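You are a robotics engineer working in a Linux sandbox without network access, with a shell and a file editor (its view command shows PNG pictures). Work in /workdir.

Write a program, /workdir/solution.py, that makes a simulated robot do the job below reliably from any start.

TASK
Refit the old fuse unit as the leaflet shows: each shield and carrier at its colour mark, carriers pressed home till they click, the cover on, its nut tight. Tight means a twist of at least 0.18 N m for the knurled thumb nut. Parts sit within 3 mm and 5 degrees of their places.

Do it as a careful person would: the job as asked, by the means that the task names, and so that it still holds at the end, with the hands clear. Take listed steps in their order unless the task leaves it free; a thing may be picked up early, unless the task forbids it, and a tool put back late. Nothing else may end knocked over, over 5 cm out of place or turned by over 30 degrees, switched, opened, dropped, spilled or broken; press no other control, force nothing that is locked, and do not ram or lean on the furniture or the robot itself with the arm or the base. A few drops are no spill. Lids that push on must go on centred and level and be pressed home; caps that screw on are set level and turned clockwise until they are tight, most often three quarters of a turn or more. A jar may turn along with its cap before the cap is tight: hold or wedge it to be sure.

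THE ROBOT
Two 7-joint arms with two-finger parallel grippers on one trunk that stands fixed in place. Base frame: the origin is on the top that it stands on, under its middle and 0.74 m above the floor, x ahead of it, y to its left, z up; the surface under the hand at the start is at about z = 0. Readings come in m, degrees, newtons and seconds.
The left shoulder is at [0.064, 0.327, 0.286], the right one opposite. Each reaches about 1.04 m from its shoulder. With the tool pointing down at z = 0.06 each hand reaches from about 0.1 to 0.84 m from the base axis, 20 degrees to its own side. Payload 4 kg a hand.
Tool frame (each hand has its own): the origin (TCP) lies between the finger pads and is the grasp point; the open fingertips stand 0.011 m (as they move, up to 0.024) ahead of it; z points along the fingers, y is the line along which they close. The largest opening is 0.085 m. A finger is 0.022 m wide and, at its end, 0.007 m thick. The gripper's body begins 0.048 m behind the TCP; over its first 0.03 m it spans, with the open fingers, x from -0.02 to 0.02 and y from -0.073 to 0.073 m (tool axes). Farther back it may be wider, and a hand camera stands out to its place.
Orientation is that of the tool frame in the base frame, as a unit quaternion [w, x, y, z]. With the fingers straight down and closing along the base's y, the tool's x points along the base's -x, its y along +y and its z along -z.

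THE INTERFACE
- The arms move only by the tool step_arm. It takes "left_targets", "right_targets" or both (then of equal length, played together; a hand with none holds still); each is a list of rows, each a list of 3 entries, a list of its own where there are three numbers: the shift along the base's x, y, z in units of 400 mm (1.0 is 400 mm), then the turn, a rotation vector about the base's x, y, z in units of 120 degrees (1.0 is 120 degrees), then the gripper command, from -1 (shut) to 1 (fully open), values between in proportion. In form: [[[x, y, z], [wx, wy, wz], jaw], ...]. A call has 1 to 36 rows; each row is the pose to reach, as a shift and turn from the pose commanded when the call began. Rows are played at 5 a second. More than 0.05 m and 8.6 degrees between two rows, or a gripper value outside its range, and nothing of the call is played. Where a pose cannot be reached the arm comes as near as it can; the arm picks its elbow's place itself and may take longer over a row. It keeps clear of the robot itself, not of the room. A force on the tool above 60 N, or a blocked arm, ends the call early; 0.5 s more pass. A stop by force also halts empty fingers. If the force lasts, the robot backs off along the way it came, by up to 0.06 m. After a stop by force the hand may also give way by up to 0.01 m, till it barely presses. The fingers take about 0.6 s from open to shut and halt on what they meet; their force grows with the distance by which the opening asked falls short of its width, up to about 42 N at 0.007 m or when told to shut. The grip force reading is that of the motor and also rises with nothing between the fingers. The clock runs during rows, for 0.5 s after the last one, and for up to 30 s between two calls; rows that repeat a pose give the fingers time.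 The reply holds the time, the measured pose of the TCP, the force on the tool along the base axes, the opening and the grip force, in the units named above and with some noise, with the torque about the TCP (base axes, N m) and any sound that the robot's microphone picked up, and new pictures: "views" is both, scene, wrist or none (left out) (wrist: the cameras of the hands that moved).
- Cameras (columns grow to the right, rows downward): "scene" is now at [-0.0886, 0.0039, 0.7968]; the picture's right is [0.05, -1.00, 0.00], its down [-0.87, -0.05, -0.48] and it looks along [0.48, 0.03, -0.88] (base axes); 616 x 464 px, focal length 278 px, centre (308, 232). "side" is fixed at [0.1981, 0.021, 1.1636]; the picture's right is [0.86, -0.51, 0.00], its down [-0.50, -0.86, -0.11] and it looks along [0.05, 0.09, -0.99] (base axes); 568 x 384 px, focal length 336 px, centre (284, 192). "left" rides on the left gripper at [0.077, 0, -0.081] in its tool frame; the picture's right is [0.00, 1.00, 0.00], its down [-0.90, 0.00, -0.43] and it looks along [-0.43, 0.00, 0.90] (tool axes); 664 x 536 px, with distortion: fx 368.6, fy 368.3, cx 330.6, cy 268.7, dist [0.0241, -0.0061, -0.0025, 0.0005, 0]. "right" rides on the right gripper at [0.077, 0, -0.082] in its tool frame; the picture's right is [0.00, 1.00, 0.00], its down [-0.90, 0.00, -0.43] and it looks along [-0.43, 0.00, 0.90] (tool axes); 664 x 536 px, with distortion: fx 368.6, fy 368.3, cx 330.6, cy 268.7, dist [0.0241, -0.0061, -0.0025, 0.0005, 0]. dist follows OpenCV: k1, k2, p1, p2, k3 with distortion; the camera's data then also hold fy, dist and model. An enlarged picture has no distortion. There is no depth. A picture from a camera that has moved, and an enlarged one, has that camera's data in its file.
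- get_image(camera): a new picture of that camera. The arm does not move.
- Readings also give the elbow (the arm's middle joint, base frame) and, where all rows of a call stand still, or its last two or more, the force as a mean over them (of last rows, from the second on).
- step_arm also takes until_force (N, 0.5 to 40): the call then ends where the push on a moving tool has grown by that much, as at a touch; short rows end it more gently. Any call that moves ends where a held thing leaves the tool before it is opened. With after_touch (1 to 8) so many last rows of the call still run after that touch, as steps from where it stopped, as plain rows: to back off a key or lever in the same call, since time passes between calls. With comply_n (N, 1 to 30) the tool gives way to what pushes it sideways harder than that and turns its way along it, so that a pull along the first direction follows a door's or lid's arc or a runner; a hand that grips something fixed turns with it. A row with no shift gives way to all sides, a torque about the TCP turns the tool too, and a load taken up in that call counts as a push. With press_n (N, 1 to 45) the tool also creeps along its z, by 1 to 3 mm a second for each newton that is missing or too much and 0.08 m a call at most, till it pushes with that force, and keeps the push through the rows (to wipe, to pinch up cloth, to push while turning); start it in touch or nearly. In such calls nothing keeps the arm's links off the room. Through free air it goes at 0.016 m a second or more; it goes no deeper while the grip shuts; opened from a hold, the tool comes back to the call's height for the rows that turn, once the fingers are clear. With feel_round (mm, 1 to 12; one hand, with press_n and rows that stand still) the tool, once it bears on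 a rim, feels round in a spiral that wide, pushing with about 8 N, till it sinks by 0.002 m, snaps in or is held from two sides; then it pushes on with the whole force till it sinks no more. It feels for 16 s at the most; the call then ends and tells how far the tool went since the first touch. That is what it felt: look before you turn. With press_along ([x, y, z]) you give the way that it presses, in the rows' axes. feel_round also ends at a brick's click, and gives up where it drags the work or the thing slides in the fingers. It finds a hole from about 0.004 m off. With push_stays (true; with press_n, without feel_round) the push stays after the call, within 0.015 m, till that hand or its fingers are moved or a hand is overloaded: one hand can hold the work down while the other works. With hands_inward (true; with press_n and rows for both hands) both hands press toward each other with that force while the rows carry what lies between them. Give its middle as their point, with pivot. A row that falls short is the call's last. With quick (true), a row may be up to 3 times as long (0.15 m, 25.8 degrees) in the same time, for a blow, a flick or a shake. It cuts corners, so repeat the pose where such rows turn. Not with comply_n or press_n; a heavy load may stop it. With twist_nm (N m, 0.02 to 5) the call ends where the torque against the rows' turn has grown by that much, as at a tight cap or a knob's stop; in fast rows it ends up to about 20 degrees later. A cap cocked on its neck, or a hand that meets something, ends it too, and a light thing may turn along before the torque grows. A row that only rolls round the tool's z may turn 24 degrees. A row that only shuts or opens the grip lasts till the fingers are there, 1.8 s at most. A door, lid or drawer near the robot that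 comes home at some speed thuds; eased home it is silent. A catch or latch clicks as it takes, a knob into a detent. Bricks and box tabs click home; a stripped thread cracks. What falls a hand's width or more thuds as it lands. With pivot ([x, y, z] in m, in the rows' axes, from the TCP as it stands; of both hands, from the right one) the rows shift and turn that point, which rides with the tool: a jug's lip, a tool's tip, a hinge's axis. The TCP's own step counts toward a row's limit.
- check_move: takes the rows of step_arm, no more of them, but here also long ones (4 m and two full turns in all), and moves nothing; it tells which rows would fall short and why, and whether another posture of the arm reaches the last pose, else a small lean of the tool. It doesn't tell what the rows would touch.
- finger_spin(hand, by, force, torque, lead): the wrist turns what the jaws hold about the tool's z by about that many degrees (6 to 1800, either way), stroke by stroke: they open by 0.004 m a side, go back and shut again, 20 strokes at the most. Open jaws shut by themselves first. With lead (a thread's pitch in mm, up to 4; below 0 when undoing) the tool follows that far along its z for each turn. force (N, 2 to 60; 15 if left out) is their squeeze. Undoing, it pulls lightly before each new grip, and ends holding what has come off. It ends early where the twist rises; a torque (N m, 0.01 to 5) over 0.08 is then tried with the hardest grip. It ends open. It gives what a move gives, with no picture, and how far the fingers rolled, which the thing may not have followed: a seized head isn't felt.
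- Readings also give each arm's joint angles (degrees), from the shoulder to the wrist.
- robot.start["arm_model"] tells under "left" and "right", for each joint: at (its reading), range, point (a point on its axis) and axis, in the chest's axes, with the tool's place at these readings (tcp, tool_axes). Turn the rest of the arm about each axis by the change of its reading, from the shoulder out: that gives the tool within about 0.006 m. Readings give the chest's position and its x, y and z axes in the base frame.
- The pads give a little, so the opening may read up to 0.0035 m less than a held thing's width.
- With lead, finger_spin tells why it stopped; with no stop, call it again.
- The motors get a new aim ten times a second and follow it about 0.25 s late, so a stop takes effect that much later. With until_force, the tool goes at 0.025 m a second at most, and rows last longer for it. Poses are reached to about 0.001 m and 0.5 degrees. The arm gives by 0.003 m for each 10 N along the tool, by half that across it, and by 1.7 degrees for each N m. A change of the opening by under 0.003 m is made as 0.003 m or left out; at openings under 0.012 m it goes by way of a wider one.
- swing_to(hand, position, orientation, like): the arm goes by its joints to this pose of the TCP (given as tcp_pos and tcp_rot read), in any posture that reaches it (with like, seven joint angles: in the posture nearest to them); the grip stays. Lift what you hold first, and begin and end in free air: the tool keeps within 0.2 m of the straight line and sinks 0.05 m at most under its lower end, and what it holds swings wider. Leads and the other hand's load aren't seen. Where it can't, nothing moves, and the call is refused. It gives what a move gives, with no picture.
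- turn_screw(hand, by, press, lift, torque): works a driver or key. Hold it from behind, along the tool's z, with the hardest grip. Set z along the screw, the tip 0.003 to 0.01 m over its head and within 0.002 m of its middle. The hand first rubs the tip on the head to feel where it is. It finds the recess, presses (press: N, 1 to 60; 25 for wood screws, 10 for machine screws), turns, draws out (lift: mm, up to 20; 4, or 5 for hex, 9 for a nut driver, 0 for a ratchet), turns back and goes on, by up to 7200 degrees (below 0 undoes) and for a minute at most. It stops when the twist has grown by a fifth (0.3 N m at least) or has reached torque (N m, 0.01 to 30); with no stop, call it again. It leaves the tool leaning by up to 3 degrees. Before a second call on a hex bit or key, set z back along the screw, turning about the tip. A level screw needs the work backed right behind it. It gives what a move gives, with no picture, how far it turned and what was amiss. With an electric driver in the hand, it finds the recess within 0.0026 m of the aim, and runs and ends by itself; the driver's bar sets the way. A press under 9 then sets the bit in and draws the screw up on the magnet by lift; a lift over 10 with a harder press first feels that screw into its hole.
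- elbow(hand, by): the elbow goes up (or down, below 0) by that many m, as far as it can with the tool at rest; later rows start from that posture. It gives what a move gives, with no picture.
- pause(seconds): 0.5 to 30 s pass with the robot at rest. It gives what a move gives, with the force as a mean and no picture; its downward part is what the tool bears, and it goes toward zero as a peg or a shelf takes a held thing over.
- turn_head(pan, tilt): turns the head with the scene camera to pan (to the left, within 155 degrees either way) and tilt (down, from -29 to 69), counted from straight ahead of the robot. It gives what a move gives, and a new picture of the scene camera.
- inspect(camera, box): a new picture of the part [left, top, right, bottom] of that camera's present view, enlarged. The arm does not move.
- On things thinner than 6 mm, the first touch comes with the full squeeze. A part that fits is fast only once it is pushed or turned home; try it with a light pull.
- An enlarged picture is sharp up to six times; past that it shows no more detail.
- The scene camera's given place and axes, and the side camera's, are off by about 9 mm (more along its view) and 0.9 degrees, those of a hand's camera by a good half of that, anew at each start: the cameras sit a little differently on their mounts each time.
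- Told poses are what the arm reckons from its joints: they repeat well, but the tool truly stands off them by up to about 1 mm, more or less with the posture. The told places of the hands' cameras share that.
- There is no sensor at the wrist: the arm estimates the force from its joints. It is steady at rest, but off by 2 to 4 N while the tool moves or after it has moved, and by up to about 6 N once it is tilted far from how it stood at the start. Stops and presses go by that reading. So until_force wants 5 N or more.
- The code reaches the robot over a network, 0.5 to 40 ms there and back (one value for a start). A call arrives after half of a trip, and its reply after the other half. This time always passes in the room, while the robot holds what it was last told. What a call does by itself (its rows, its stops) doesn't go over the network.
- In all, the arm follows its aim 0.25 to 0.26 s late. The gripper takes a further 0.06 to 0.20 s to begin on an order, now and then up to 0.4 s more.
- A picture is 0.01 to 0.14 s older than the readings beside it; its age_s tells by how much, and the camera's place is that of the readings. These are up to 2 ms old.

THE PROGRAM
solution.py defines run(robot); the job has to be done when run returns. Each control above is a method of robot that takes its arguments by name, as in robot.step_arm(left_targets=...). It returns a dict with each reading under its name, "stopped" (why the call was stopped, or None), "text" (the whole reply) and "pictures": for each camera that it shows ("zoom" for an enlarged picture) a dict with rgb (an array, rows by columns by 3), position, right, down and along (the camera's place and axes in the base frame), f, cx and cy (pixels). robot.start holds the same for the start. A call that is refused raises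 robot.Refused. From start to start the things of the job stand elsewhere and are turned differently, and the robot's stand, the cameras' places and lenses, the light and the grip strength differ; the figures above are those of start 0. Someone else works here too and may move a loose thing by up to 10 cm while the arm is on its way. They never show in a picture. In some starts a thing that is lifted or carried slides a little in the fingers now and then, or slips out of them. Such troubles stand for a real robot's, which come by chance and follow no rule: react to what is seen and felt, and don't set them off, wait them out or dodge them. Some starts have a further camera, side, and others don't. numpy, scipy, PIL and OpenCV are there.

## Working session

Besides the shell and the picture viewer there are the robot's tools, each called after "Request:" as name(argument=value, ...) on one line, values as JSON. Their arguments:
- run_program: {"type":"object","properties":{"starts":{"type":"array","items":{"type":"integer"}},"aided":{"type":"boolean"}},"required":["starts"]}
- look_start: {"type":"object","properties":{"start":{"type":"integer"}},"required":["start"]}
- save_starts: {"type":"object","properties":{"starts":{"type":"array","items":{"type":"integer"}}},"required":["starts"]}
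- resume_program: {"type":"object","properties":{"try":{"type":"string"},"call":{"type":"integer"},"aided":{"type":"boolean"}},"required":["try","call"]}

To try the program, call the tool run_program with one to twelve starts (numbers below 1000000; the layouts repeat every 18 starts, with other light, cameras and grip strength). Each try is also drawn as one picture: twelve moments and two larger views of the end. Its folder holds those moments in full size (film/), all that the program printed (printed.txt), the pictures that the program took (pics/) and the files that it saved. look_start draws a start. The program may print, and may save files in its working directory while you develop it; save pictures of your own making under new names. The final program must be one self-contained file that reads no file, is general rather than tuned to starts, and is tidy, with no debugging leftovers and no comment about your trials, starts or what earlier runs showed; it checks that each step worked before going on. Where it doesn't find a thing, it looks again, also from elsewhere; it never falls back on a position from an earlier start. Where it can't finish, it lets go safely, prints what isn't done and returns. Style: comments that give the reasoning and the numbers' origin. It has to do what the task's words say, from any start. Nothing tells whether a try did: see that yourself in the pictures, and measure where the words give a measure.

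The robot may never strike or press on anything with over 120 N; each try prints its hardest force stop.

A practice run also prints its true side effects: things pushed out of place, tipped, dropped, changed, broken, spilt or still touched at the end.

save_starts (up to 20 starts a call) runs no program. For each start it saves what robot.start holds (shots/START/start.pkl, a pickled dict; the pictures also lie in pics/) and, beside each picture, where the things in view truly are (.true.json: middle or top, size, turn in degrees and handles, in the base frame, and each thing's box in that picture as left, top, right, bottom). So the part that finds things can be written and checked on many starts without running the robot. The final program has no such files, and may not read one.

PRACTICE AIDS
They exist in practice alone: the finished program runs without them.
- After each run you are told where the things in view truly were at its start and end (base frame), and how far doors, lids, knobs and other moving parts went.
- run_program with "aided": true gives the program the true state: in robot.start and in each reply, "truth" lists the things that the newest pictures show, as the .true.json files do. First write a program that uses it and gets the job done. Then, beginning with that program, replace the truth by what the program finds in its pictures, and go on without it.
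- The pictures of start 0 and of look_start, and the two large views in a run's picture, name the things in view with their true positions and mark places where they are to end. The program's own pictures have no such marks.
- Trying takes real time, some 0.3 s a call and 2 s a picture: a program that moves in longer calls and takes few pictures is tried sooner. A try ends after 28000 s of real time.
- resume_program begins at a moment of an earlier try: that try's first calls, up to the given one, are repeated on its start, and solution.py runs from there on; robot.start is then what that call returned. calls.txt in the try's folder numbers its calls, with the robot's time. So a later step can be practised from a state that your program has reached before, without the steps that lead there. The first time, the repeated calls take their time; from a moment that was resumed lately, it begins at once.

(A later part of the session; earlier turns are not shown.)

```bash
cd /workdir; cat src/g_plan.py src/h_scout.py
```

```text
# ---------------------------------------------------------------------------- planning

RISE = 80 * MM       # the hand comes down to a part or a seat, and leaves it, over this height
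SPARES = (22 * MM, 14 * MM, 8 * MM)    # how much wider than a part the fingers open, the best first
HALF_TURN = yawed(math.pi)


@dataclass(eq=False)
class Grip:
    """A way to hold a part."""
    pose: np.ndarray     # of the part, in the tool frame
    width: float         # between the pads
    lean: float          # of the hand, as the part is taken
    by_ends: bool        # along its y, as it must be held to be fitted
    flaw: float          # 0 for a deep grip on its middle, about 1 for each way in which it is not


@dataclass(eq=False)
class Pick:
    """A way for an arm to get at a part."""
    arm: Arm
    grip: Grip
    opening: float       # of the fingers as they come down
    lift: np.ndarray     # from the grip's place to where the hand comes from and goes back to
    postures: np.ndarray  # that the arm may have there


@dataclass(eq=False)
class Move:
    """A part's way from where it lies to a seat or to a free spot."""
    pick: Pick
    start: np.ndarray    # the posture over the part
    goal: np.ndarray     # the part's pose when it is let go
    end: np.ndarray      # the posture over the goal
    cost: float
    final: bool = False  # the goal is its seat


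def turns_left(kind, pose):
    """How many quarter turns a part needs to stand upright."""
    up = pose[2, 2]
    return 0 if up > 0.7 or (kind.reversible and up < -0.7) else 2 if up < -0.7 else 1


def grips_of(thing, solids, leans):
    """Ways to hold a part as it lies among solids: by two opposite upright faces, the hand leaning sideways."""
    kind = thing.kind
    vertical = np.argmax(np.abs(thing.pose[2, :3]))
    up = np.eye(3)[vertical] * np.sign(thing.pose[2, vertical])
    closings = [np.eye(3)[axis] for axis in range(3) if axis != vertical and kind.half[axis] < 38 * MM]
    if kind is NUT:
        # The nut is taken across any level diameter; on its rim it has only one.
        up = up if vertical == 2 else normed(thing.pose[2, :3] * [1, 1, 0])
        closings = [np.append(way, 0) for way in circle(12)[:6]] if vertical == 2 else [np.cross(up, UP)]
    floor = (kind.corners @ up).min()
    for closing, lean, camera_side in itertools.product(closings, leans, (1, -1)):
        side, angle = np.cross(up, closing) * (1 if lean >= 0 else -1), abs(lean) * DEG
        width = 2 * (kind.half[0] if kind is NUT else np.abs(closing) @ kind.half)
        approach = side * math.sin(angle) - up * math.cos(angle)
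        across = side * math.cos(angle) + up * math.sin(angle)
        # The pad's lowest corner stays 3.5 mm over the ground. As the hand leans, that corner
        # moves in under the part's middle, so that the pad keeps covering the face.
        depth = min(-floor - 3.5 * MM, kind.grip_depth + 8 * MM * math.sin(2 * angle))
        # Where that is tight, as between a carrier's blades, a grip higher up or off the middle may do.
        variants = list(itertools.product(np.array([0, 5.5, -5.5, -9]) * MM, (False, True)))
        corners = [(offset - PAD_HALF_WIDTH * math.cos(2 * angle)) * side - (depth / 2 - 1 * MM if high else depth) * up
                   for offset, high in variants]
        tools = np.array([frame_of(corner + PAD_HALF_WIDTH * across - tip_reach(width) * approach,
                                   camera_side * across, approach) for corner in corners])
        fingers = balls_at(hand_balls(width + SPARES[-1]), thing.pose @ tools)
        clear = gaps(fingers, solids + thing.solids()).min(0) > CLEAR
        if kind is NUT:
            # Being round, it touches the pads along a line only; they must reach to that line's middle.
            middles = inverse(tools)[:, :3, 3]
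            clear &= (np.abs(middles[:, 0]) < PAD_HALF_WIDTH + 0.5 * MM) & (middles[:, 2] < tip_reach(width))
        for tool, (offset, high) in itertools.compress(zip(tools, variants), clear):
            yield Grip(inverse(tool), width, angle, kind is NUT or closing[1] == 1, abs(offset) / (5.5 * MM) + 0.65 * high)


class Planner:
    """Chooses the arm, the grip and the postures for a part's next move."""

    def __init__(self, bench):
        self.bench = bench
        self.failed = []     # arms, and tool poses in which they came to grief
        # An idle arm waits out at its own side, where it hides least from the head camera.
        self.parked = {}
        for arm in bench.arms:
            outward = np.sign(arm.chain.shoulder[1])
            postures = arm.chain.postures(frame_of((0.07, outward * 0.7, 0.34), (0, outward, 0), -UP))
            self.parked[arm] = postures[np.argmin(np.abs(postures).sum(1))]

    def other(self, arm):
        return next(each for each in self.bench.arms if each is not arm)

    def obstacles(self, arm, but=None):
        return self.bench.obstacles(arm, self.parked[self.other(arm)], but)

    def delay(self, arm, postures):
        """The effort to bring an arm to postures, with that of parking the other arm first."""
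        other = self.other(arm)
        return effort(arm.posture, postures) + effort(other.posture, self.parked[other])

    def shuns(self, arm, tool):
        return any(each is arm and np.less(apart(pose, tool), (8 * MM, 6 * DEG)).all() for each, pose in self.failed)

    def picks(self, thing, grip):
        """For each arm that can take a part in this grip, how; with the fingers as wide as there is room."""
        tool = thing.pose @ inverse(grip.pose)
        # Under an overhang, such as the mast's bracket, a part comes out slantwise from off the table.
        slant = -normed(tool[:3, 2] * [1, 1, 0]) * (grip.lean > 0 and thing.kind.lowest(thing.pose) < 2 * MM)
        lifts = [RISE * UP] + [RISE * (UP + 0.7 * slant)] * bool(slant.any())
        for arm in self.bench.arms:
            if self.shuns(arm, tool):
                continue
            solids = self.obstacles(arm, but=thing)
            for lift, spare in itertools.product(lifts, SPARES):
                opening = min(grip.width + spare, FULL_OPENING)
                postures = arm.reach(tool, lift, hand_balls(opening), solids + thing.solids())
                way_out = np.array([frame(share * lift) @ tool for share in (0.4, 0.7, 1)])
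                if len(postures) and gaps(balls_at(hand_balls(grip.width, thing.kind, grip), way_out), solids).min() > CLEAR:
                    yield Pick(arm, grip, opening, lift, postures)
                    break

    def grips(self, thing, leans=range(-70, 71, 10)):
        return grips_of(thing, self.bench.surroundings(but=thing), leans)

    def move_to(self, thing, pick, goal, final=False):
        """The cheapest move that lowers a part so taken to a goal and lets it go there, or None."""
        arm, grip = pick.arm, pick.grip
        solids = self.obstacles(arm, but=thing)
        if final:
            # The fingertips go right down to the unit's face, so the unit itself doesn't count.
            solids = [solid for solid in solids if solid.corners[:, 2].max() > FACE_HEIGHT + 10 * MM]
        else:
            # There is a choice of spots, so take one with room to spare.
            solids = [solid if solid is TABLE else solid.grown(15 * MM) for solid in solids]
        opened = hand_balls(min(grip.width + SPARES[-1], FULL_OPENING))
        tool = goal @ inverse(grip.pose)
        ends = arm.reach(tool, RISE * UP, opened, solids)
        if not len(ends) or self.shuns(arm, tool):
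            return None
        costs = self.delay(arm, pick.postures)[:, None] + effort(pick.postures[:, None], ends[None])
        start, end = np.unravel_index(np.argmin(costs), costs.shape)
        return Move(pick, pick.postures[start], goal, ends[end],
                    costs.min() - 60 * (pick.opening - grip.width), final)

    def passable(self, thing, move):
        arm, grip = move.pick.arm, move.pick.grip
        balls = hand_balls(grip.width, thing.kind, grip)
        return arm.route(move.start, move.end, balls, self.obstacles(arm, but=thing) + [CLUTTER]) is not None

    def direct(self, thing, seat):
        """The cheapest move straight to the seat, or None."""
        if turns_left(thing.kind, thing.pose):
            return None
        # A part fits either way round, and a reversible one either way up.
        seat = seat @ OVER if thing.pose[2, 2] < 0 else seat
        grips = sorted((grip for grip in self.grips(thing, (0,)) if grip.by_ends and grip.flaw <= 1),
                       key=lambda grip: grip.flaw)
        for _, alike in itertools.groupby(grips, lambda grip: grip.flaw):
            moves = [self.move_to(thing, pick, goal, True) for grip in alike
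                     for pick in self.picks(thing, grip) for goal in (seat, seat @ HALF_TURN)]
            for move in sorted(filter(None, moves), key=lambda move: move.cost):
                if self.passable(thing, move):
                    return move
        return None

    @staticmethod
    def stances(kind, grip):
        """The ways in which a part held so can be stood on the table, by a turn about the closing line.

        Gives the hand's lean for each, and the part's rotation.
        """
        # One of the part's axes that is square to the closing line must then be level or upright.
        across, _, along = grip.pose[:3, 2 if abs(grip.pose[1, 2]) < 0.7 else 0]
        least = math.atan2(across, along) % (math.pi / 2)
        for lean in (least, least - math.pi / 2):
            stance = kind.resting(frame(turn=(0, math.pi - lean, 0)) @ grip.pose, 0, 0, 0)
            lowest = (balls_at(hand_balls(grip.width), (stance @ inverse(grip.pose))[None])[0] @ [0, 0, 1, -1]).min()
            if abs(lean) < 71 * DEG and lowest > CLEAR:
                yield abs(lean), stance

    def leads_on(self, thing, pose, seat):
        """Whether a part, in this pose, could go straight to its seat, or else be turned toward upright."""
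        present, thing.pose = thing.pose, pose
        left = turns_left(thing.kind, pose)
        try:
            if not left:
                return self.direct(thing, seat) is not None
            return any(turns_left(thing.kind, stance) < left and any(self.picks(thing, grip))
                       for grip in self.grips(thing, (-60, -50, -40, 40, 50, 60))
                       for _, stance in self.stances(thing.kind, grip))
        finally:
            thing.pose = present

    def set_aside(self, thing, pick, stance, seat, fussy=True):
        """A move that stands a part, so turned, on a free spot; if fussy, one from which it can go on."""
        arm = pick.arm
        spots, room = self.bench.free_spots(np.linalg.norm(thing.kind.half[:2]) + 25 * MM)

        def awkward(points, each):
            """How far places lie outside the ring, 0.28 to 0.62 m from its foot, that suits an arm."""
            span = np.linalg.norm((points - each.chain.shoulder)[..., :2], axis=-1)
            return np.maximum(np.abs(span - 0.45) - 0.17, 0)

        taker = min((arm, self.other(arm)), key=lambda each: max(awkward(seat[:3, 3], each), 0.05))
        # Best is a spot on the way, with room round it, that suits both arms and is well before the mast.
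        # A part that has still to be turned needs more room, for a hand that leans.
        wanted = 0.11 + 0.04 * turns_left(thing.kind, stance)
        costs = (np.linalg.norm(spots - thing.place, axis=1) + np.linalg.norm(spots - seat[:3, 3], axis=1) / 2
                 + 5 * np.maximum(wanted - room, 0) + 4 * awkward(spots, arm) + 10 * awkward(spots, taker)
                 + 5 * np.maximum(0.16 - spots[:, 0], 0))
        blocked = 0
        for _ in range(min(8, len(spots))):
            spot = spots[np.argmin(costs)]
            # If this spot won't do, nor will its neighbours.
            costs[np.linalg.norm(spots - spot, axis=1) < 0.07] += 10
            moves = [self.move_to(thing, pick, thing.kind.resting(yawed(yaw * DEG) @ stance, *spot[:2], 0))
                     for yaw in range(0, 360, 30)]
            for move in sorted(filter(None, moves), key=lambda move: move.cost)[:4]:
                if not fussy or self.leads_on(thing, move.goal, seat):
                    if self.passable(thing, move):
                        return move
                    blocked += 1
                    if blocked > 1:    # then the trouble lies at the start
                        return None
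        return None

    def staging(self, thing, seat):
        """A move to a free spot that leaves the part as nearly upright as can be."""
        options = []
        for grip in self.grips(thing):
            # The less the hand leans the better, and with its camera up, where it sees the part well.
            camera_low = (thing.pose @ inverse(grip.pose))[2, 0] < -0.1
            drawbacks = grip.flaw + 0.5 * (not grip.by_ends) + 0.3 * camera_low
            options += [(turns_left(thing.kind, stance), max(grip.lean, lean) + drawbacks, grip, stance)
                        for lean, stance in self.stances(thing.kind, grip)]
        failures = [0, 0, 0]
        for left, _, grip, stance in sorted(options, key=lambda option: option[:2]):
            if left <= turns_left(thing.kind, thing.pose) and failures[left] < 6:
                for pick in sorted(self.picks(thing, grip), key=lambda pick: self.delay(pick.arm, pick.postures).min()):
                    move = self.set_aside(thing, pick, stance, seat)
                    if move:
                        return move
                    failures[left] += 1
        return None

    def next_move(self, thing, seat):
        move = self.direct(thing, seat) or self.staging(thing, seat)
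        if move is None:
            # Rather try again what has failed than give up.
            self.failed.clear()
            raise Setback(f"no way to take the {thing}")
        return move

    def way_down(self, arm, seat):
        """A move that stands a hand's load on any free spot, or None."""
        grip = arm.grip
        thing = replace(arm.load, pose=arm.pose @ grip.pose)
        pick = Pick(arm, grip, grip.width, RISE * UP, arm.posture[None])
        for _, stance in sorted(self.stances(thing.kind, grip), key=lambda way: (turns_left(thing.kind, way[1]), way[0])):
            move = self.set_aside(thing, pick, stance, seat, fussy=False)
            if move:
                return move
        return None

    def spinning_postures(self, arm, place):
        """Postures over a place with the tool upright, the elbow up and the last joint near its middle."""
        solids = [solid for solid in self.obstacles(arm) if solid.corners[:, 2].max() > place[2]]
        postures = np.vstack([arm.reach(frame_of(place, (*way, 0), -UP), RISE * UP, hand_balls(FULL_OPENING), solids)
                              for way in circle(12)])
        elbows = arm.chain.forward(postures)[1][:, 3, 2]
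        # Turning the tool clockwise lowers the last joint's angle by about two thirds as much.
        return postures[np.argsort(np.abs(postures[:, 6] - 40 * DEG) - 10 * elbows)]

    def viewpoint(self, arm, target, distance, yaw, lean=0.0):
        """Postures in which the hand's camera sees a target from so far, above the fingers.

        Yaw is the camera's side of the hand. The target shows 14 degrees off the tool's axis,
        in the middle of the part of the picture that the fingers leave free.
        """
        tool = frame_of(target, (math.cos(yaw), math.sin(yaw), 0), -UP) @ frame(turn=(0, lean, 0))
        ahead = arm.mount[:3, 3] + distance * np.array([-math.sin(14 * DEG), 0, math.cos(14 * DEG)])
        solids = placed(self.obstacles(arm) + [CLUTTER], frame(), 10 * MM)
        return arm.reach(tool @ frame(-ahead), np.zeros(3), arm.balls(), solids)


# ---------------------------------------------------------------------------- looking round

HEAD_TILT = 62       # degrees; this shows the table from the mast's foot to the leaflet
ZOOM = 3             # gives the head camera about a pixel to the millimetre
PARTS = [*itertools.product((SHIELD, CARRIER), MARK_TINTS), (COVER, ""), (NUT, "")]


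class Scout:
    """Moves the arms through free air, and looks round with the head and both hands."""

    def __init__(self, robot):
        self.robot = robot
        self.arms = [Arm(robot, side) for side in ("left", "right")]
        self.bench = Bench(self.arms)
        self.planner = Planner(self.bench)
        self.head_correction = None

    def go(self, arm, goal):
        """Take an arm to a posture by a clear way."""
        # The arm picks its elbow's place by itself, so a posture is only ever met to a few degrees.
        if np.abs(arm.posture - goal).max() < 8 * DEG and apart(arm.pose, arm.chain.forward(goal)[0][0])[0] < 10 * MM:
            return
        solids = self.bench.obstacles(arm, self.planner.other(arm).posture, but=arm.load) + [CLUTTER]
        route = arm.route(arm.posture, goal, arm.balls(), solids)
        if route is None:
            raise Setback(f"no clear way for the {arm.side} arm")
        for posture in route:
            arm.swing(posture)

    def park(self, arms):
        for arm in arms:
            self.go(arm, self.planner.parked[arm])

    def travel(self, arm, postures):
        """Take an arm to the nearest of these postures, with the other arm out of its way."""
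        postures = np.atleast_2d(postures)
        self.park([self.planner.other(arm)])
        self.go(arm, postures[np.argmin(effort(arm.posture, postures))])

    def head_view(self):
        return View(self.robot.get_image(camera="scene")["pictures"]["scene"], self.head_correction)

    def glance(self):
        """Bring the large things up to date, since someone may have moved them into the arms' way."""
        view = self.head_view()
        self.bench.follow_leaflet(view)
        self.bench.study(view, small=False)
        return view

    def zoom(self, corner, opposite):
        window = np.rint([*corner, *opposite]).astype(int).tolist()
        return View(self.robot.inspect(camera="scene", box=window)["pictures"]["zoom"], self.head_correction)

    def outline(self):
        """Find the unit, the table and the leaflet roughly, in the head camera's whole picture."""
        bench = self.bench
        for pan in (0, 15, -15):
            self.robot.turn_head(pan=pan, tilt=HEAD_TILT)
            view = self.head_view()
            bench.unit = sight_unit(view)
            if bench.unit is not None:
                bench.outline_table(view)
                bench.follow_leaflet(view)
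                if bench.leaflet is not None:
                    return view
        raise Setback("the unit or its leaflet is not in view")

    def calibrate_hand(self, arm):
        """Look at the unit from three sides to find where a hand's camera truly sits. Gives the views."""
        bench, sightings = self.bench, []
        # Views from opposite sides tell an offset of the camera from one of the unit, views from
        # different heights tell it from a lean, and views of both ends give the camera's roll.
        stations = [self.planner.viewpoint(arm, carried(bench.unit, (along, 0, 0)), distance, yaw * DEG)
                    for along, distance, yaw in ((-0.08, 0.19, 90), (0, 0.29, 0), (0.08, 0.19, -90), (0, 0.29, 180))]
        stations = [postures for postures in stations if len(postures)]
        while stations and len(sightings) < 3:
            nearest = np.argmin([effort(arm.posture, postures).min() for postures in stations])
            try:
                self.travel(arm, stations.pop(nearest))
                view = arm.look()
                sightings.append((view, locate_unit(view, bench.unit)))
            except Setback as reason:
                print(f"Looking from elsewhere: {reason}")
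        if len(sightings) < 2:
            raise Setback(f"the {arm.side} camera cannot be calibrated")
        arm.correction, bench.unit = calibrate(sightings, bench.unit)
        for view, _ in sightings:
            view.pose = view.told @ arm.correction
        return [view for view, _ in sightings]

    def prepare(self):
        """Calibrate the three cameras on the unit and find the parts. Gives the ways' colours."""
        bench = self.bench
        self.park(self.arms)
        whole = self.outline()
        pixels = whole.pixels(CASE.at(bench.unit).corners)
        close = self.zoom(np.maximum(pixels.min(0) - 10, 0), np.minimum(pixels.max(0) + 10, whole.size))
        seen = locate_unit(close, bench.unit)
        views = [view for arm in self.arms for view in self.calibrate_hand(arm)]
        # The hands have now told where the unit truly is; all that the head saw is off alike.
        error = bench.unit @ inverse(seen)
        self.head_correction = inverse(whole.told) @ error @ whole.told
        whole.pose = error @ whole.told
        bench.outline_table(whole)
        bench.leaflet = error @ bench.leaflet
        self.search(PARTS)
        return bench.read_marks(views)

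    def survey(self):
        """Go over the table with the head camera, in overlapping enlarged tiles."""
        bench = self.bench
        self.park(self.arms)
        bench.bare[:] = False
        whole = self.glance()
        size = np.array(whole.size)
        tile = size / ZOOM
        pixels = np.clip(whole.pixels(bench.cells[bench.table & bench.within_reach()]), 0, size)
        first, last = pixels.min(0), np.maximum(pixels.max(0) - tile, pixels.min(0))
        # They overlap by a fifth, so that a part on a border is whole in one of them.
        counts = 1 + np.ceil((last - first) / (0.8 * tile)).astype(int)
        for corner in itertools.product(*map(np.linspace, first, last, counts)):
            bench.study(self.zoom(corner, np.minimum(corner + tile, size)))

    def peek(self, target):
        """Look at a place with whichever hand gets a clear view of it soonest."""
        fixtures, options = self.bench.fixtures(), []
        for arm, yaw, lean in itertools.product(self.arms, range(0, 360, 45), (0, -25, 25)):
            postures = self.planner.viewpoint(arm, target, 0.33, yaw * DEG, lean * DEG)
            if len(postures):
                eye = (arm.chain.forward(postures[0])[0][0] @ arm.mount)[:3, 3]
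                around = target + 0.05 * np.column_stack([circle(8), np.zeros(8)])
                hidden = np.any([solid.hides(eye, around) for solid in fixtures], 0).mean()
                cost = self.planner.delay(arm, postures).min() + 12 * hidden + abs(lean) / 15
                options.append((cost, arm, postures))
        for _, arm, postures in sorted(options, key=lambda option: option[0])[:4]:
            try:
                self.travel(arm, postures)
            except Setback as reason:
                print(f"Looking from elsewhere: {reason}")
            else:
                self.bench.study(arm.look())
                return

    def search(self, wanted):
        """Survey the table; then, while any of these parts is missing, peek where the head can't see."""
        self.survey()
        unseen = self.bench.unseen()
        for _ in range(12):
            unseen &= self.bench.unseen()
            if all(self.bench.known(*part) for part in wanted) or not unseen.any():
                return
            # The most promising place has much unseen table round it, and lies before the robot, near the unit.
            spans = np.linalg.norm(self.bench.cells - self.bench.unit[:3, 3], axis=2)
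            likely = np.exp(-(spans / 0.55) ** 4 - ((self.bench.cells[..., 0] - 0.3) / 0.3) ** 6)
            promise = cv2.GaussianBlur(unseen * likely, (0, 0), 4) * unseen
            target = self.bench.cells.reshape(-1, 3)[np.argmax(promise)]
            unseen &= np.linalg.norm(self.bench.cells - target, axis=2) > 0.06
            self.peek(target)

    def find(self, kind, colour, near=None):
        """A part's best sighting. If there is none, look near where it was, then everywhere."""
        if near is not None and not self.bench.known(kind, colour):
            self.peek(near)
        if not self.bench.known(kind, colour):
            self.search([(kind, colour)])
        if not self.bench.known(kind, colour):
            raise Setback(f"the {colour} {kind.name} is nowhere to be seen")
        return self.bench.known(kind, colour)
```

```bash
cd /workdir; cat src/i_job.py
```

```text
# ---------------------------------------------------------------------------- the job

THREAD_PITCH = 0.8   # millimetres; the nut goes down 5.4 mm in 6.7 turns
TIGHTENING = 0.25    # N m; the job asks for 0.18
SEATED = 1.6 * MM    # how far off its seat's height a part may feel; the arm itself is off by up to 1 mm


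def in_seat(kind, pose, seat):
    """Whether a part stands upright within a seat's outline, either way round, at whatever height."""
    step = inverse(seat) @ pose
    return np.linalg.norm(step[:2, 3]) < 4 * MM and (abs(step[2, 2]) if kind.reversible else step[2, 2]) > math.cos(6 * DEG)


class Job(Scout):
    """Takes the parts, one by one, to their seats."""

    def __init__(self, robot):
        super().__init__(robot)
        self.colours = None      # of the six ways
        self.felt = [-0.5 * MM]  # how high over their seats fitted parts have felt; the pads give by this much
        self.attempt = None      # the arm, and the tool pose that it is now making for

    def seat(self, kind, colour):
        way = WAYS[self.colours.index(colour)] * MM if colour else 0
        return self.bench.unit @ frame((way, 0, kind.seat_height))

    def undone(self):
        """The parts that are not yet fitted, in the leaflet's order."""
        return [part for part in PARTS if not (self.bench.known(*part) and self.bench.known(*part).seated)]

    # ------------------------------------------------------------------------ taking a part

    def come_over(self, thing, move):
        arm = move.pick.arm
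        self.attempt = arm, thing.pose @ inverse(move.pick.grip.pose)
        arm.set_fingers(move.pick.opening)
        self.travel(arm, move.start)

    def approach(self, thing, seat):
        """Bring a hand over a part, and see it there with a hand's camera. Gives the part and its move."""
        part = thing.kind, thing.colour
        move = self.planner.next_move(thing, seat)
        for _ in range(4):
            self.come_over(thing, move)
            # The part may have been moved in the meantime, so only what is seen now counts.
            before, before.match = thing, 0.0
            seen = self.bench.study(move.pick.arm.look())
            if not any(each is self.bench.known(*part) and each.match > 0.5 for each in seen):
                self.peek(before.place)
            self.bench.forget(before)
            thing = self.find(*part)
            move = self.planner.next_move(thing, seat)
            if np.linalg.norm(thing.place - before.place) < 25 * MM:
                self.come_over(thing, move)
                return thing, move
        raise Setback(f"the {thing} is not seen in the same place twice")

    def take(self, thing, pick):
        """Come down round a part, grip it and lift it."""
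        arm, tool = pick.arm, thing.pose @ inverse(pick.grip.pose)
        arm.line(frame(pick.lift) @ tool)
        if not arm.dip(tool):
            raise Setback(f"the fingers met something by the {thing}")
        arm.settle(tool)
        arm.set_fingers(0)
        if abs(arm.opening - pick.grip.width) > 2.5 * MM:
            arm.set_fingers(pick.opening)
            raise Setback(f"the fingers did not close on the {thing}")
        # The pads have centred and squared it; along them it sits where the hand really came to.
        held = pick.grip.pose.copy()
        held[[0, 2], 3] = (inverse(arm.pose) @ thing.pose)[[0, 2], 3]
        self.bench.forget(thing)
        arm.load, arm.grip = thing, replace(pick.grip, pose=held)
        self.measure_load(arm, arm.look(), lifted=False)
        arm.retreat()

    def measure_load(self, arm, view, lifted=True):
        """Find how the load now sits in the fingers. Gives how far it has slid and turned, if it shows."""
        before = arm.grip.pose
        held = fit_load(view, arm.load.kind, arm.pose, before, arm.opening, lifted)
        if held is None:
            return math.inf, math.inf
        arm.grip = replace(arm.grip, pose=held)
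        return apart(before, held)

    # ------------------------------------------------------------------------ putting it down

    def carry(self, arm, move):
        self.attempt = arm, move.goal @ inverse(arm.grip.pose)
        self.travel(arm, move.end)

    def height_over(self, arm, goal):
        return (arm.pose @ arm.grip.pose)[2, 3] - goal[2, 3]

    def lower(self, arm, goal, hover, force=TOUCH):
        """Lower the load toward a goal until it bears."""
        tool = goal @ inverse(arm.grip.pose)
        arm.line(raised(tool, RISE))
        # The arm strays by up to 1 mm on its way; a halt just before the touch takes that out.
        if arm.dip(raised(tool, hover)):
            arm.settle(raised(tool, hover))
            arm.dip(raised(arm.pose, -hover), force, stride=3 * MM)
            arm.bear_down(force)

    def let_go(self, arm):
        thing = arm.unload()
        self.bench.things.append(thing)
        arm.set_fingers(arm.grip.width + SPARES[-1])
        arm.retreat()
        return thing

    def stand_down(self, arm, goal):
        """Stand the load on a free spot."""
        # Where it can't be seen how the load sits, it may hang lower than it did.
        slack = 5 * MM if self.measure_load(arm, arm.look())[0] < math.inf else 20 * MM
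        self.lower(arm, goal, slack)
        if self.height_over(arm, goal) > slack:
            self.bench.bare &= np.linalg.norm(self.bench.cells - goal[:3, 3], axis=2) > 0.06
            raise Setback(f"the spot for the {arm.load} is not free")
        self.let_go(arm)

    def aim(self, arm, goal):
        """Measure the load and its seat in one view, so that the camera's errors cancel. Gives the seat."""
        thing, view = arm.load, arm.look()
        slid, turned = self.measure_load(arm, view)
        # A crooked grip would tilt the fingers onto the unit; the nut must lie on the wrist's axis.
        if slid > 8 * MM or turned > (3 if thing.kind is NUT else 10) * DEG:
            raise Setback(f"the {thing} has slid in the fingers")
        if thing.kind is COVER:
            return goal    # it hides the unit
        error = self.bench.measure_unit(view) @ inverse(self.bench.unit)
        if thing.kind is CARRIER:
            # Its blades go through the shield, which has half a millimetre of play in its pocket.
            shield = error @ self.bench.known(SHIELD, thing.colour).pose
            pose, share = fit_thing(view, SHIELD, shield, spread_of((0.6, 0.6, 0.1), (0.1, 0.1, 0.6)),
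                                    self.bench.screens())
            error = pose @ inverse(shield) @ error if share > 0.4 else error
        return error @ goal

    def enter(self, arm, goal):
        """Bring the load into its seat, by sight and then by feel."""
        kind = arm.load.kind
        entered = kind.bears + max(SEATED, (kind.misses - kind.bears) / 4 * (kind is CARRIER))
        # The slots' chamfers guide the blades only under a firmer push.
        force = 14 if kind is CARRIER else TOUCH
        for _ in range(3):
            self.lower(arm, self.aim(arm, goal), kind.misses + 4 * MM, force)
            if entered < self.height_over(arm, goal) < kind.misses + 3 * MM:
                arm.bear_down(force, rows=6, feel_round=3)
            if kind is COVER and SEATED / 2 < self.height_over(arm, goal) < 5 * MM:
                # An end may ride on one of the ribs that flank it; a turn to and fro lets it drop.
                arm.rows(np.outer([0.5, 1, 0.5, 0, -0.5, -1, -0.5, 0, 0], [0, 0, 0, 0, 0, DEG]), press_n=force)
            if self.height_over(arm, goal) > entered:
                # It may be in all the same, and have slid down in the fingers on the way.
                self.measure_load(arm, arm.look())
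            if self.height_over(arm, goal) < entered:
                return
            arm.retreat()
        raise Setback(f"the {arm.load} does not go in")

    # ------------------------------------------------------------------------ driving it home

    def check(self, arm, thing, seat):
        """Make sure by sight that a part is in its seat, now that the hand has left it."""
        pose, share = fit_thing(arm.look(), thing.kind, raised(seat, thing.kind.bears),
                                spread_of((2, 2, 2), (0.5, 0.5, 2)), self.bench.screens())
        if share < 0.4 or not in_seat(thing.kind, pose, seat) or apart(pose, seat)[1] > 4 * DEG:
            arm.fallen = thing
            self.bench.forget(thing)
            raise Setback(f"the {thing} is not in its seat")

    def start_thread(self, arm):
        """Give the nut a first turn about its own axis, so that it is on the thread when the hand leaves it."""
        nut = nudged(arm.pose @ arm.grip.pose, spread_of((0, 0, 0), (0, 0, -45)))
        arm.line(nut @ inverse(arm.grip.pose), press_n=5)

    def screw_down(self, arm, seat):
        """Spin the nut down its thread and tighten it."""
        # The fingertips stay 4 mm over the cover; the pads are long enough for all of the nut's way.
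        place = seat[:3, 3] + (tip_reach(2 * NUT.half[0]) - NUT.grip_depth) * UP
        postures = self.planner.spinning_postures(arm, place)
        if not len(postures):
            raise Setback(f"the {arm.side} arm has no room to turn the nut")
        opening = 2 * NUT.half[0] + 10 * MM
        arm.set_fingers(opening)
        self.travel(arm, postures[0])
        tool = frame_of(place, arm.pose[:3, 0], -UP)
        arm.line(raised(tool, RISE))
        # Left to itself, finger_spin winds the wrist to its limit, which swings the elbow far aside.
        # So it is asked for one stroke at a time; the thread takes about 20.
        for stroke in range(32):
            if not arm.dip(tool):
                raise Setback("the fingers met something by the nut")
            # A weak grip may slip on the tight nut before the twist is reached; then a little less will do.
            arm.call(self.robot.finger_spin, hand=arm.side, by=120, lead=THREAD_PITCH,
                     torque=TIGHTENING if stroke < 26 else 0.2)
            # It is tight when a whole new stroke meets the twist at once.
            if "rose to the torque" in arm.reply["text"] and arm.reply["fingers rolled"] < 25:
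                break
        else:
            raise Setback("the nut does not come tight")
        # The wrist's torque reading wanders by 0.15 N m, so turn on until the hardest grip slips.
        arm.line(tool)
        arm.set_fingers(0)
        arm.shift((0, 0, 0), (0, 0, -90 * DEG))
        arm.set_fingers(opening)
        arm.retreat()

    def press(self, arm, kind, seat):
        """Press on a part's top with the shut fingertips. Gives how high it then stands over its seat."""
        top = carried(seat, (22 * MM * (kind is COVER), 0, kind.half[2]))    # between stud and handle
        tool = frame_of(top + tip_reach(0) * UP, arm.pose[:3, 0], -UP)
        arm.set_fingers(0)
        arm.line(raised(tool, arm.pose[2, 3] - tool[2, 3]))
        arm.dip(raised(tool, kind.bears))
        arm.bear_down(TOUCH)

        def height():
            return arm.pose[2, 3] - tool[2, 3]

        # Push fits take up to 45 N. A carrier that gives no click under all of that, and yet stands
        # at its seat's height, has clicked before. Other parts only get a second, firmer touch.
        unlatched = kind is CARRIER
        for force in (25, 35, 45, 45) if unlatched else (14,):
            if height() < kind.bears + 4 * MM and (unlatched or height() > SEATED / 2):
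                arm.bear_down(force, rows=8)
                unlatched &= "snap" not in str(arm.reply.get("heard"))
        found = height()
        arm.retreat()
        return found

    def secure(self, arm, thing, seat):
        """With the empty hand over a part that is in its seat: see that it is, and drive it home."""
        self.check(arm, thing, seat)
        if thing.kind is NUT:
            self.screw_down(arm, seat)
        # What all parts have in common is an error in the unit's height, not in theirs.
        felt = self.press(arm, thing.kind, seat)
        height = felt - np.median(self.felt)
        if not -2 * SEATED < height < SEATED:
            raise Setback(f"the {thing} stands {height / MM:.1f} mm over its seat")
        self.felt.append(felt)
        thing.pose, thing.seated = seat, True
        self.planner.failed.clear()

    # ------------------------------------------------------------------------ the whole job

    def advance(self, kind, colour):
        """Move a part on by one step: to its seat if it can go there, else to a free spot."""
        self.glance()
        seat, thing = self.seat(kind, colour), self.find(kind, colour)
        if in_seat(kind, thing.pose, seat) and thing.place[2] < seat[2, 3] + kind.bears + 2.5 * MM:
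            move = self.planner.next_move(thing, seat)
            self.come_over(thing, move)
            self.secure(move.pick.arm, thing, seat)
            return
        thing, move = self.approach(thing, seat)
        arm = move.pick.arm
        self.take(thing, move.pick)
        self.glance()
        self.carry(arm, move)
        if not move.final:
            self.stand_down(arm, move.goal)
            return
        self.enter(arm, move.goal)
        if kind is NUT:
            self.start_thread(arm)
        self.let_go(arm)
        self.secure(arm, thing, seat)

    def note(self, reason):
        """Tell of a setback, and keep the planner from making for the same pose again."""
        print(f"Trying again: {reason}")
        if self.attempt:
            self.planner.failed.append(self.attempt)
        self.attempt = None

    def empty(self, arm):
        """Bring a hand back into free air, and stand its load on a free spot."""
        for _ in range(5):
            try:
                arm.retreat()
                if arm.load:
                    self.glance()
                    move = self.planner.way_down(arm, self.seat(arm.load.kind, arm.load.colour))
                    if move is None:
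                        raise Setback(f"no free spot for the {arm.load}")
                    self.carry(arm, move)
                    self.stand_down(arm, move.goal)
                return
            except TROUBLES as reason:
                self.note(reason)
        # With no way to a chosen spot, the table right below will do, but only if it is bare.
        spots = self.bench.free_spots(0.06)[0]
        if not arm.load or not (np.linalg.norm((spots - arm.pose[:3, 3])[:, :2], axis=1) < 0.03).any():
            raise Setback(f"the {arm.side} hand cannot be brought clear")
        arm.dip(raised(arm.pose, -arm.pose[2, 3]))
        self.let_go(arm)

    def recover(self):
        """After a setback: get the hands empty and clear, and look for what has fallen."""
        for arm in self.arms:
            self.empty(arm)
            fallen, arm.fallen = arm.fallen, None
            if fallen:
                self.peek(fallen.place * [1, 1, 0])

    def work(self):
        """Fit the parts kind by kind. A part that gives trouble waits until the others have had their turn."""
        setbacks = dict.fromkeys(PARTS, 0)

        def remoteness(part):
            """How far a part lies from the hand that is at work."""
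            thing = self.bench.known(*part)
            arm = max(self.arms, key=lambda each: effort(each.posture, self.planner.parked[each]))
            return np.linalg.norm(thing.place - arm.pose[:3, 3]) if thing else math.inf

        # No part takes more than three moves, unless something goes wrong.
        for _ in range(5 * len(PARTS)):
            undone = self.undone()
            if not undone:
                return
            part = min((part for part in undone if part[0] is undone[0][0]),
                       key=lambda part: (setbacks[part], remoteness(part)))
            if setbacks[part] > 5:
                return
            try:
                if setbacks[part] > 1:
                    self.survey()
                self.advance(*part)
            except TROUBLES as reason:
                self.note(reason)
                setbacks[part] += 1
                self.recover()

    def do(self):
        for _ in range(3):
            try:
                self.colours = self.prepare()
                break
            except TROUBLES as reason:
                self.note(reason)
        else:
            return
        self.work()
        self.park(self.arms)


def run(robot):
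    job = Job(robot)
    try:
        job.do()
    except TROUBLES as reason:
        print(f"Stopped: {reason}")
    undone = [f"{colour} {kind.name}".strip() for kind, colour in job.undone()]
    print("Not done: " + ", ".join(undone) if undone else "The fuse unit is refitted.")
```

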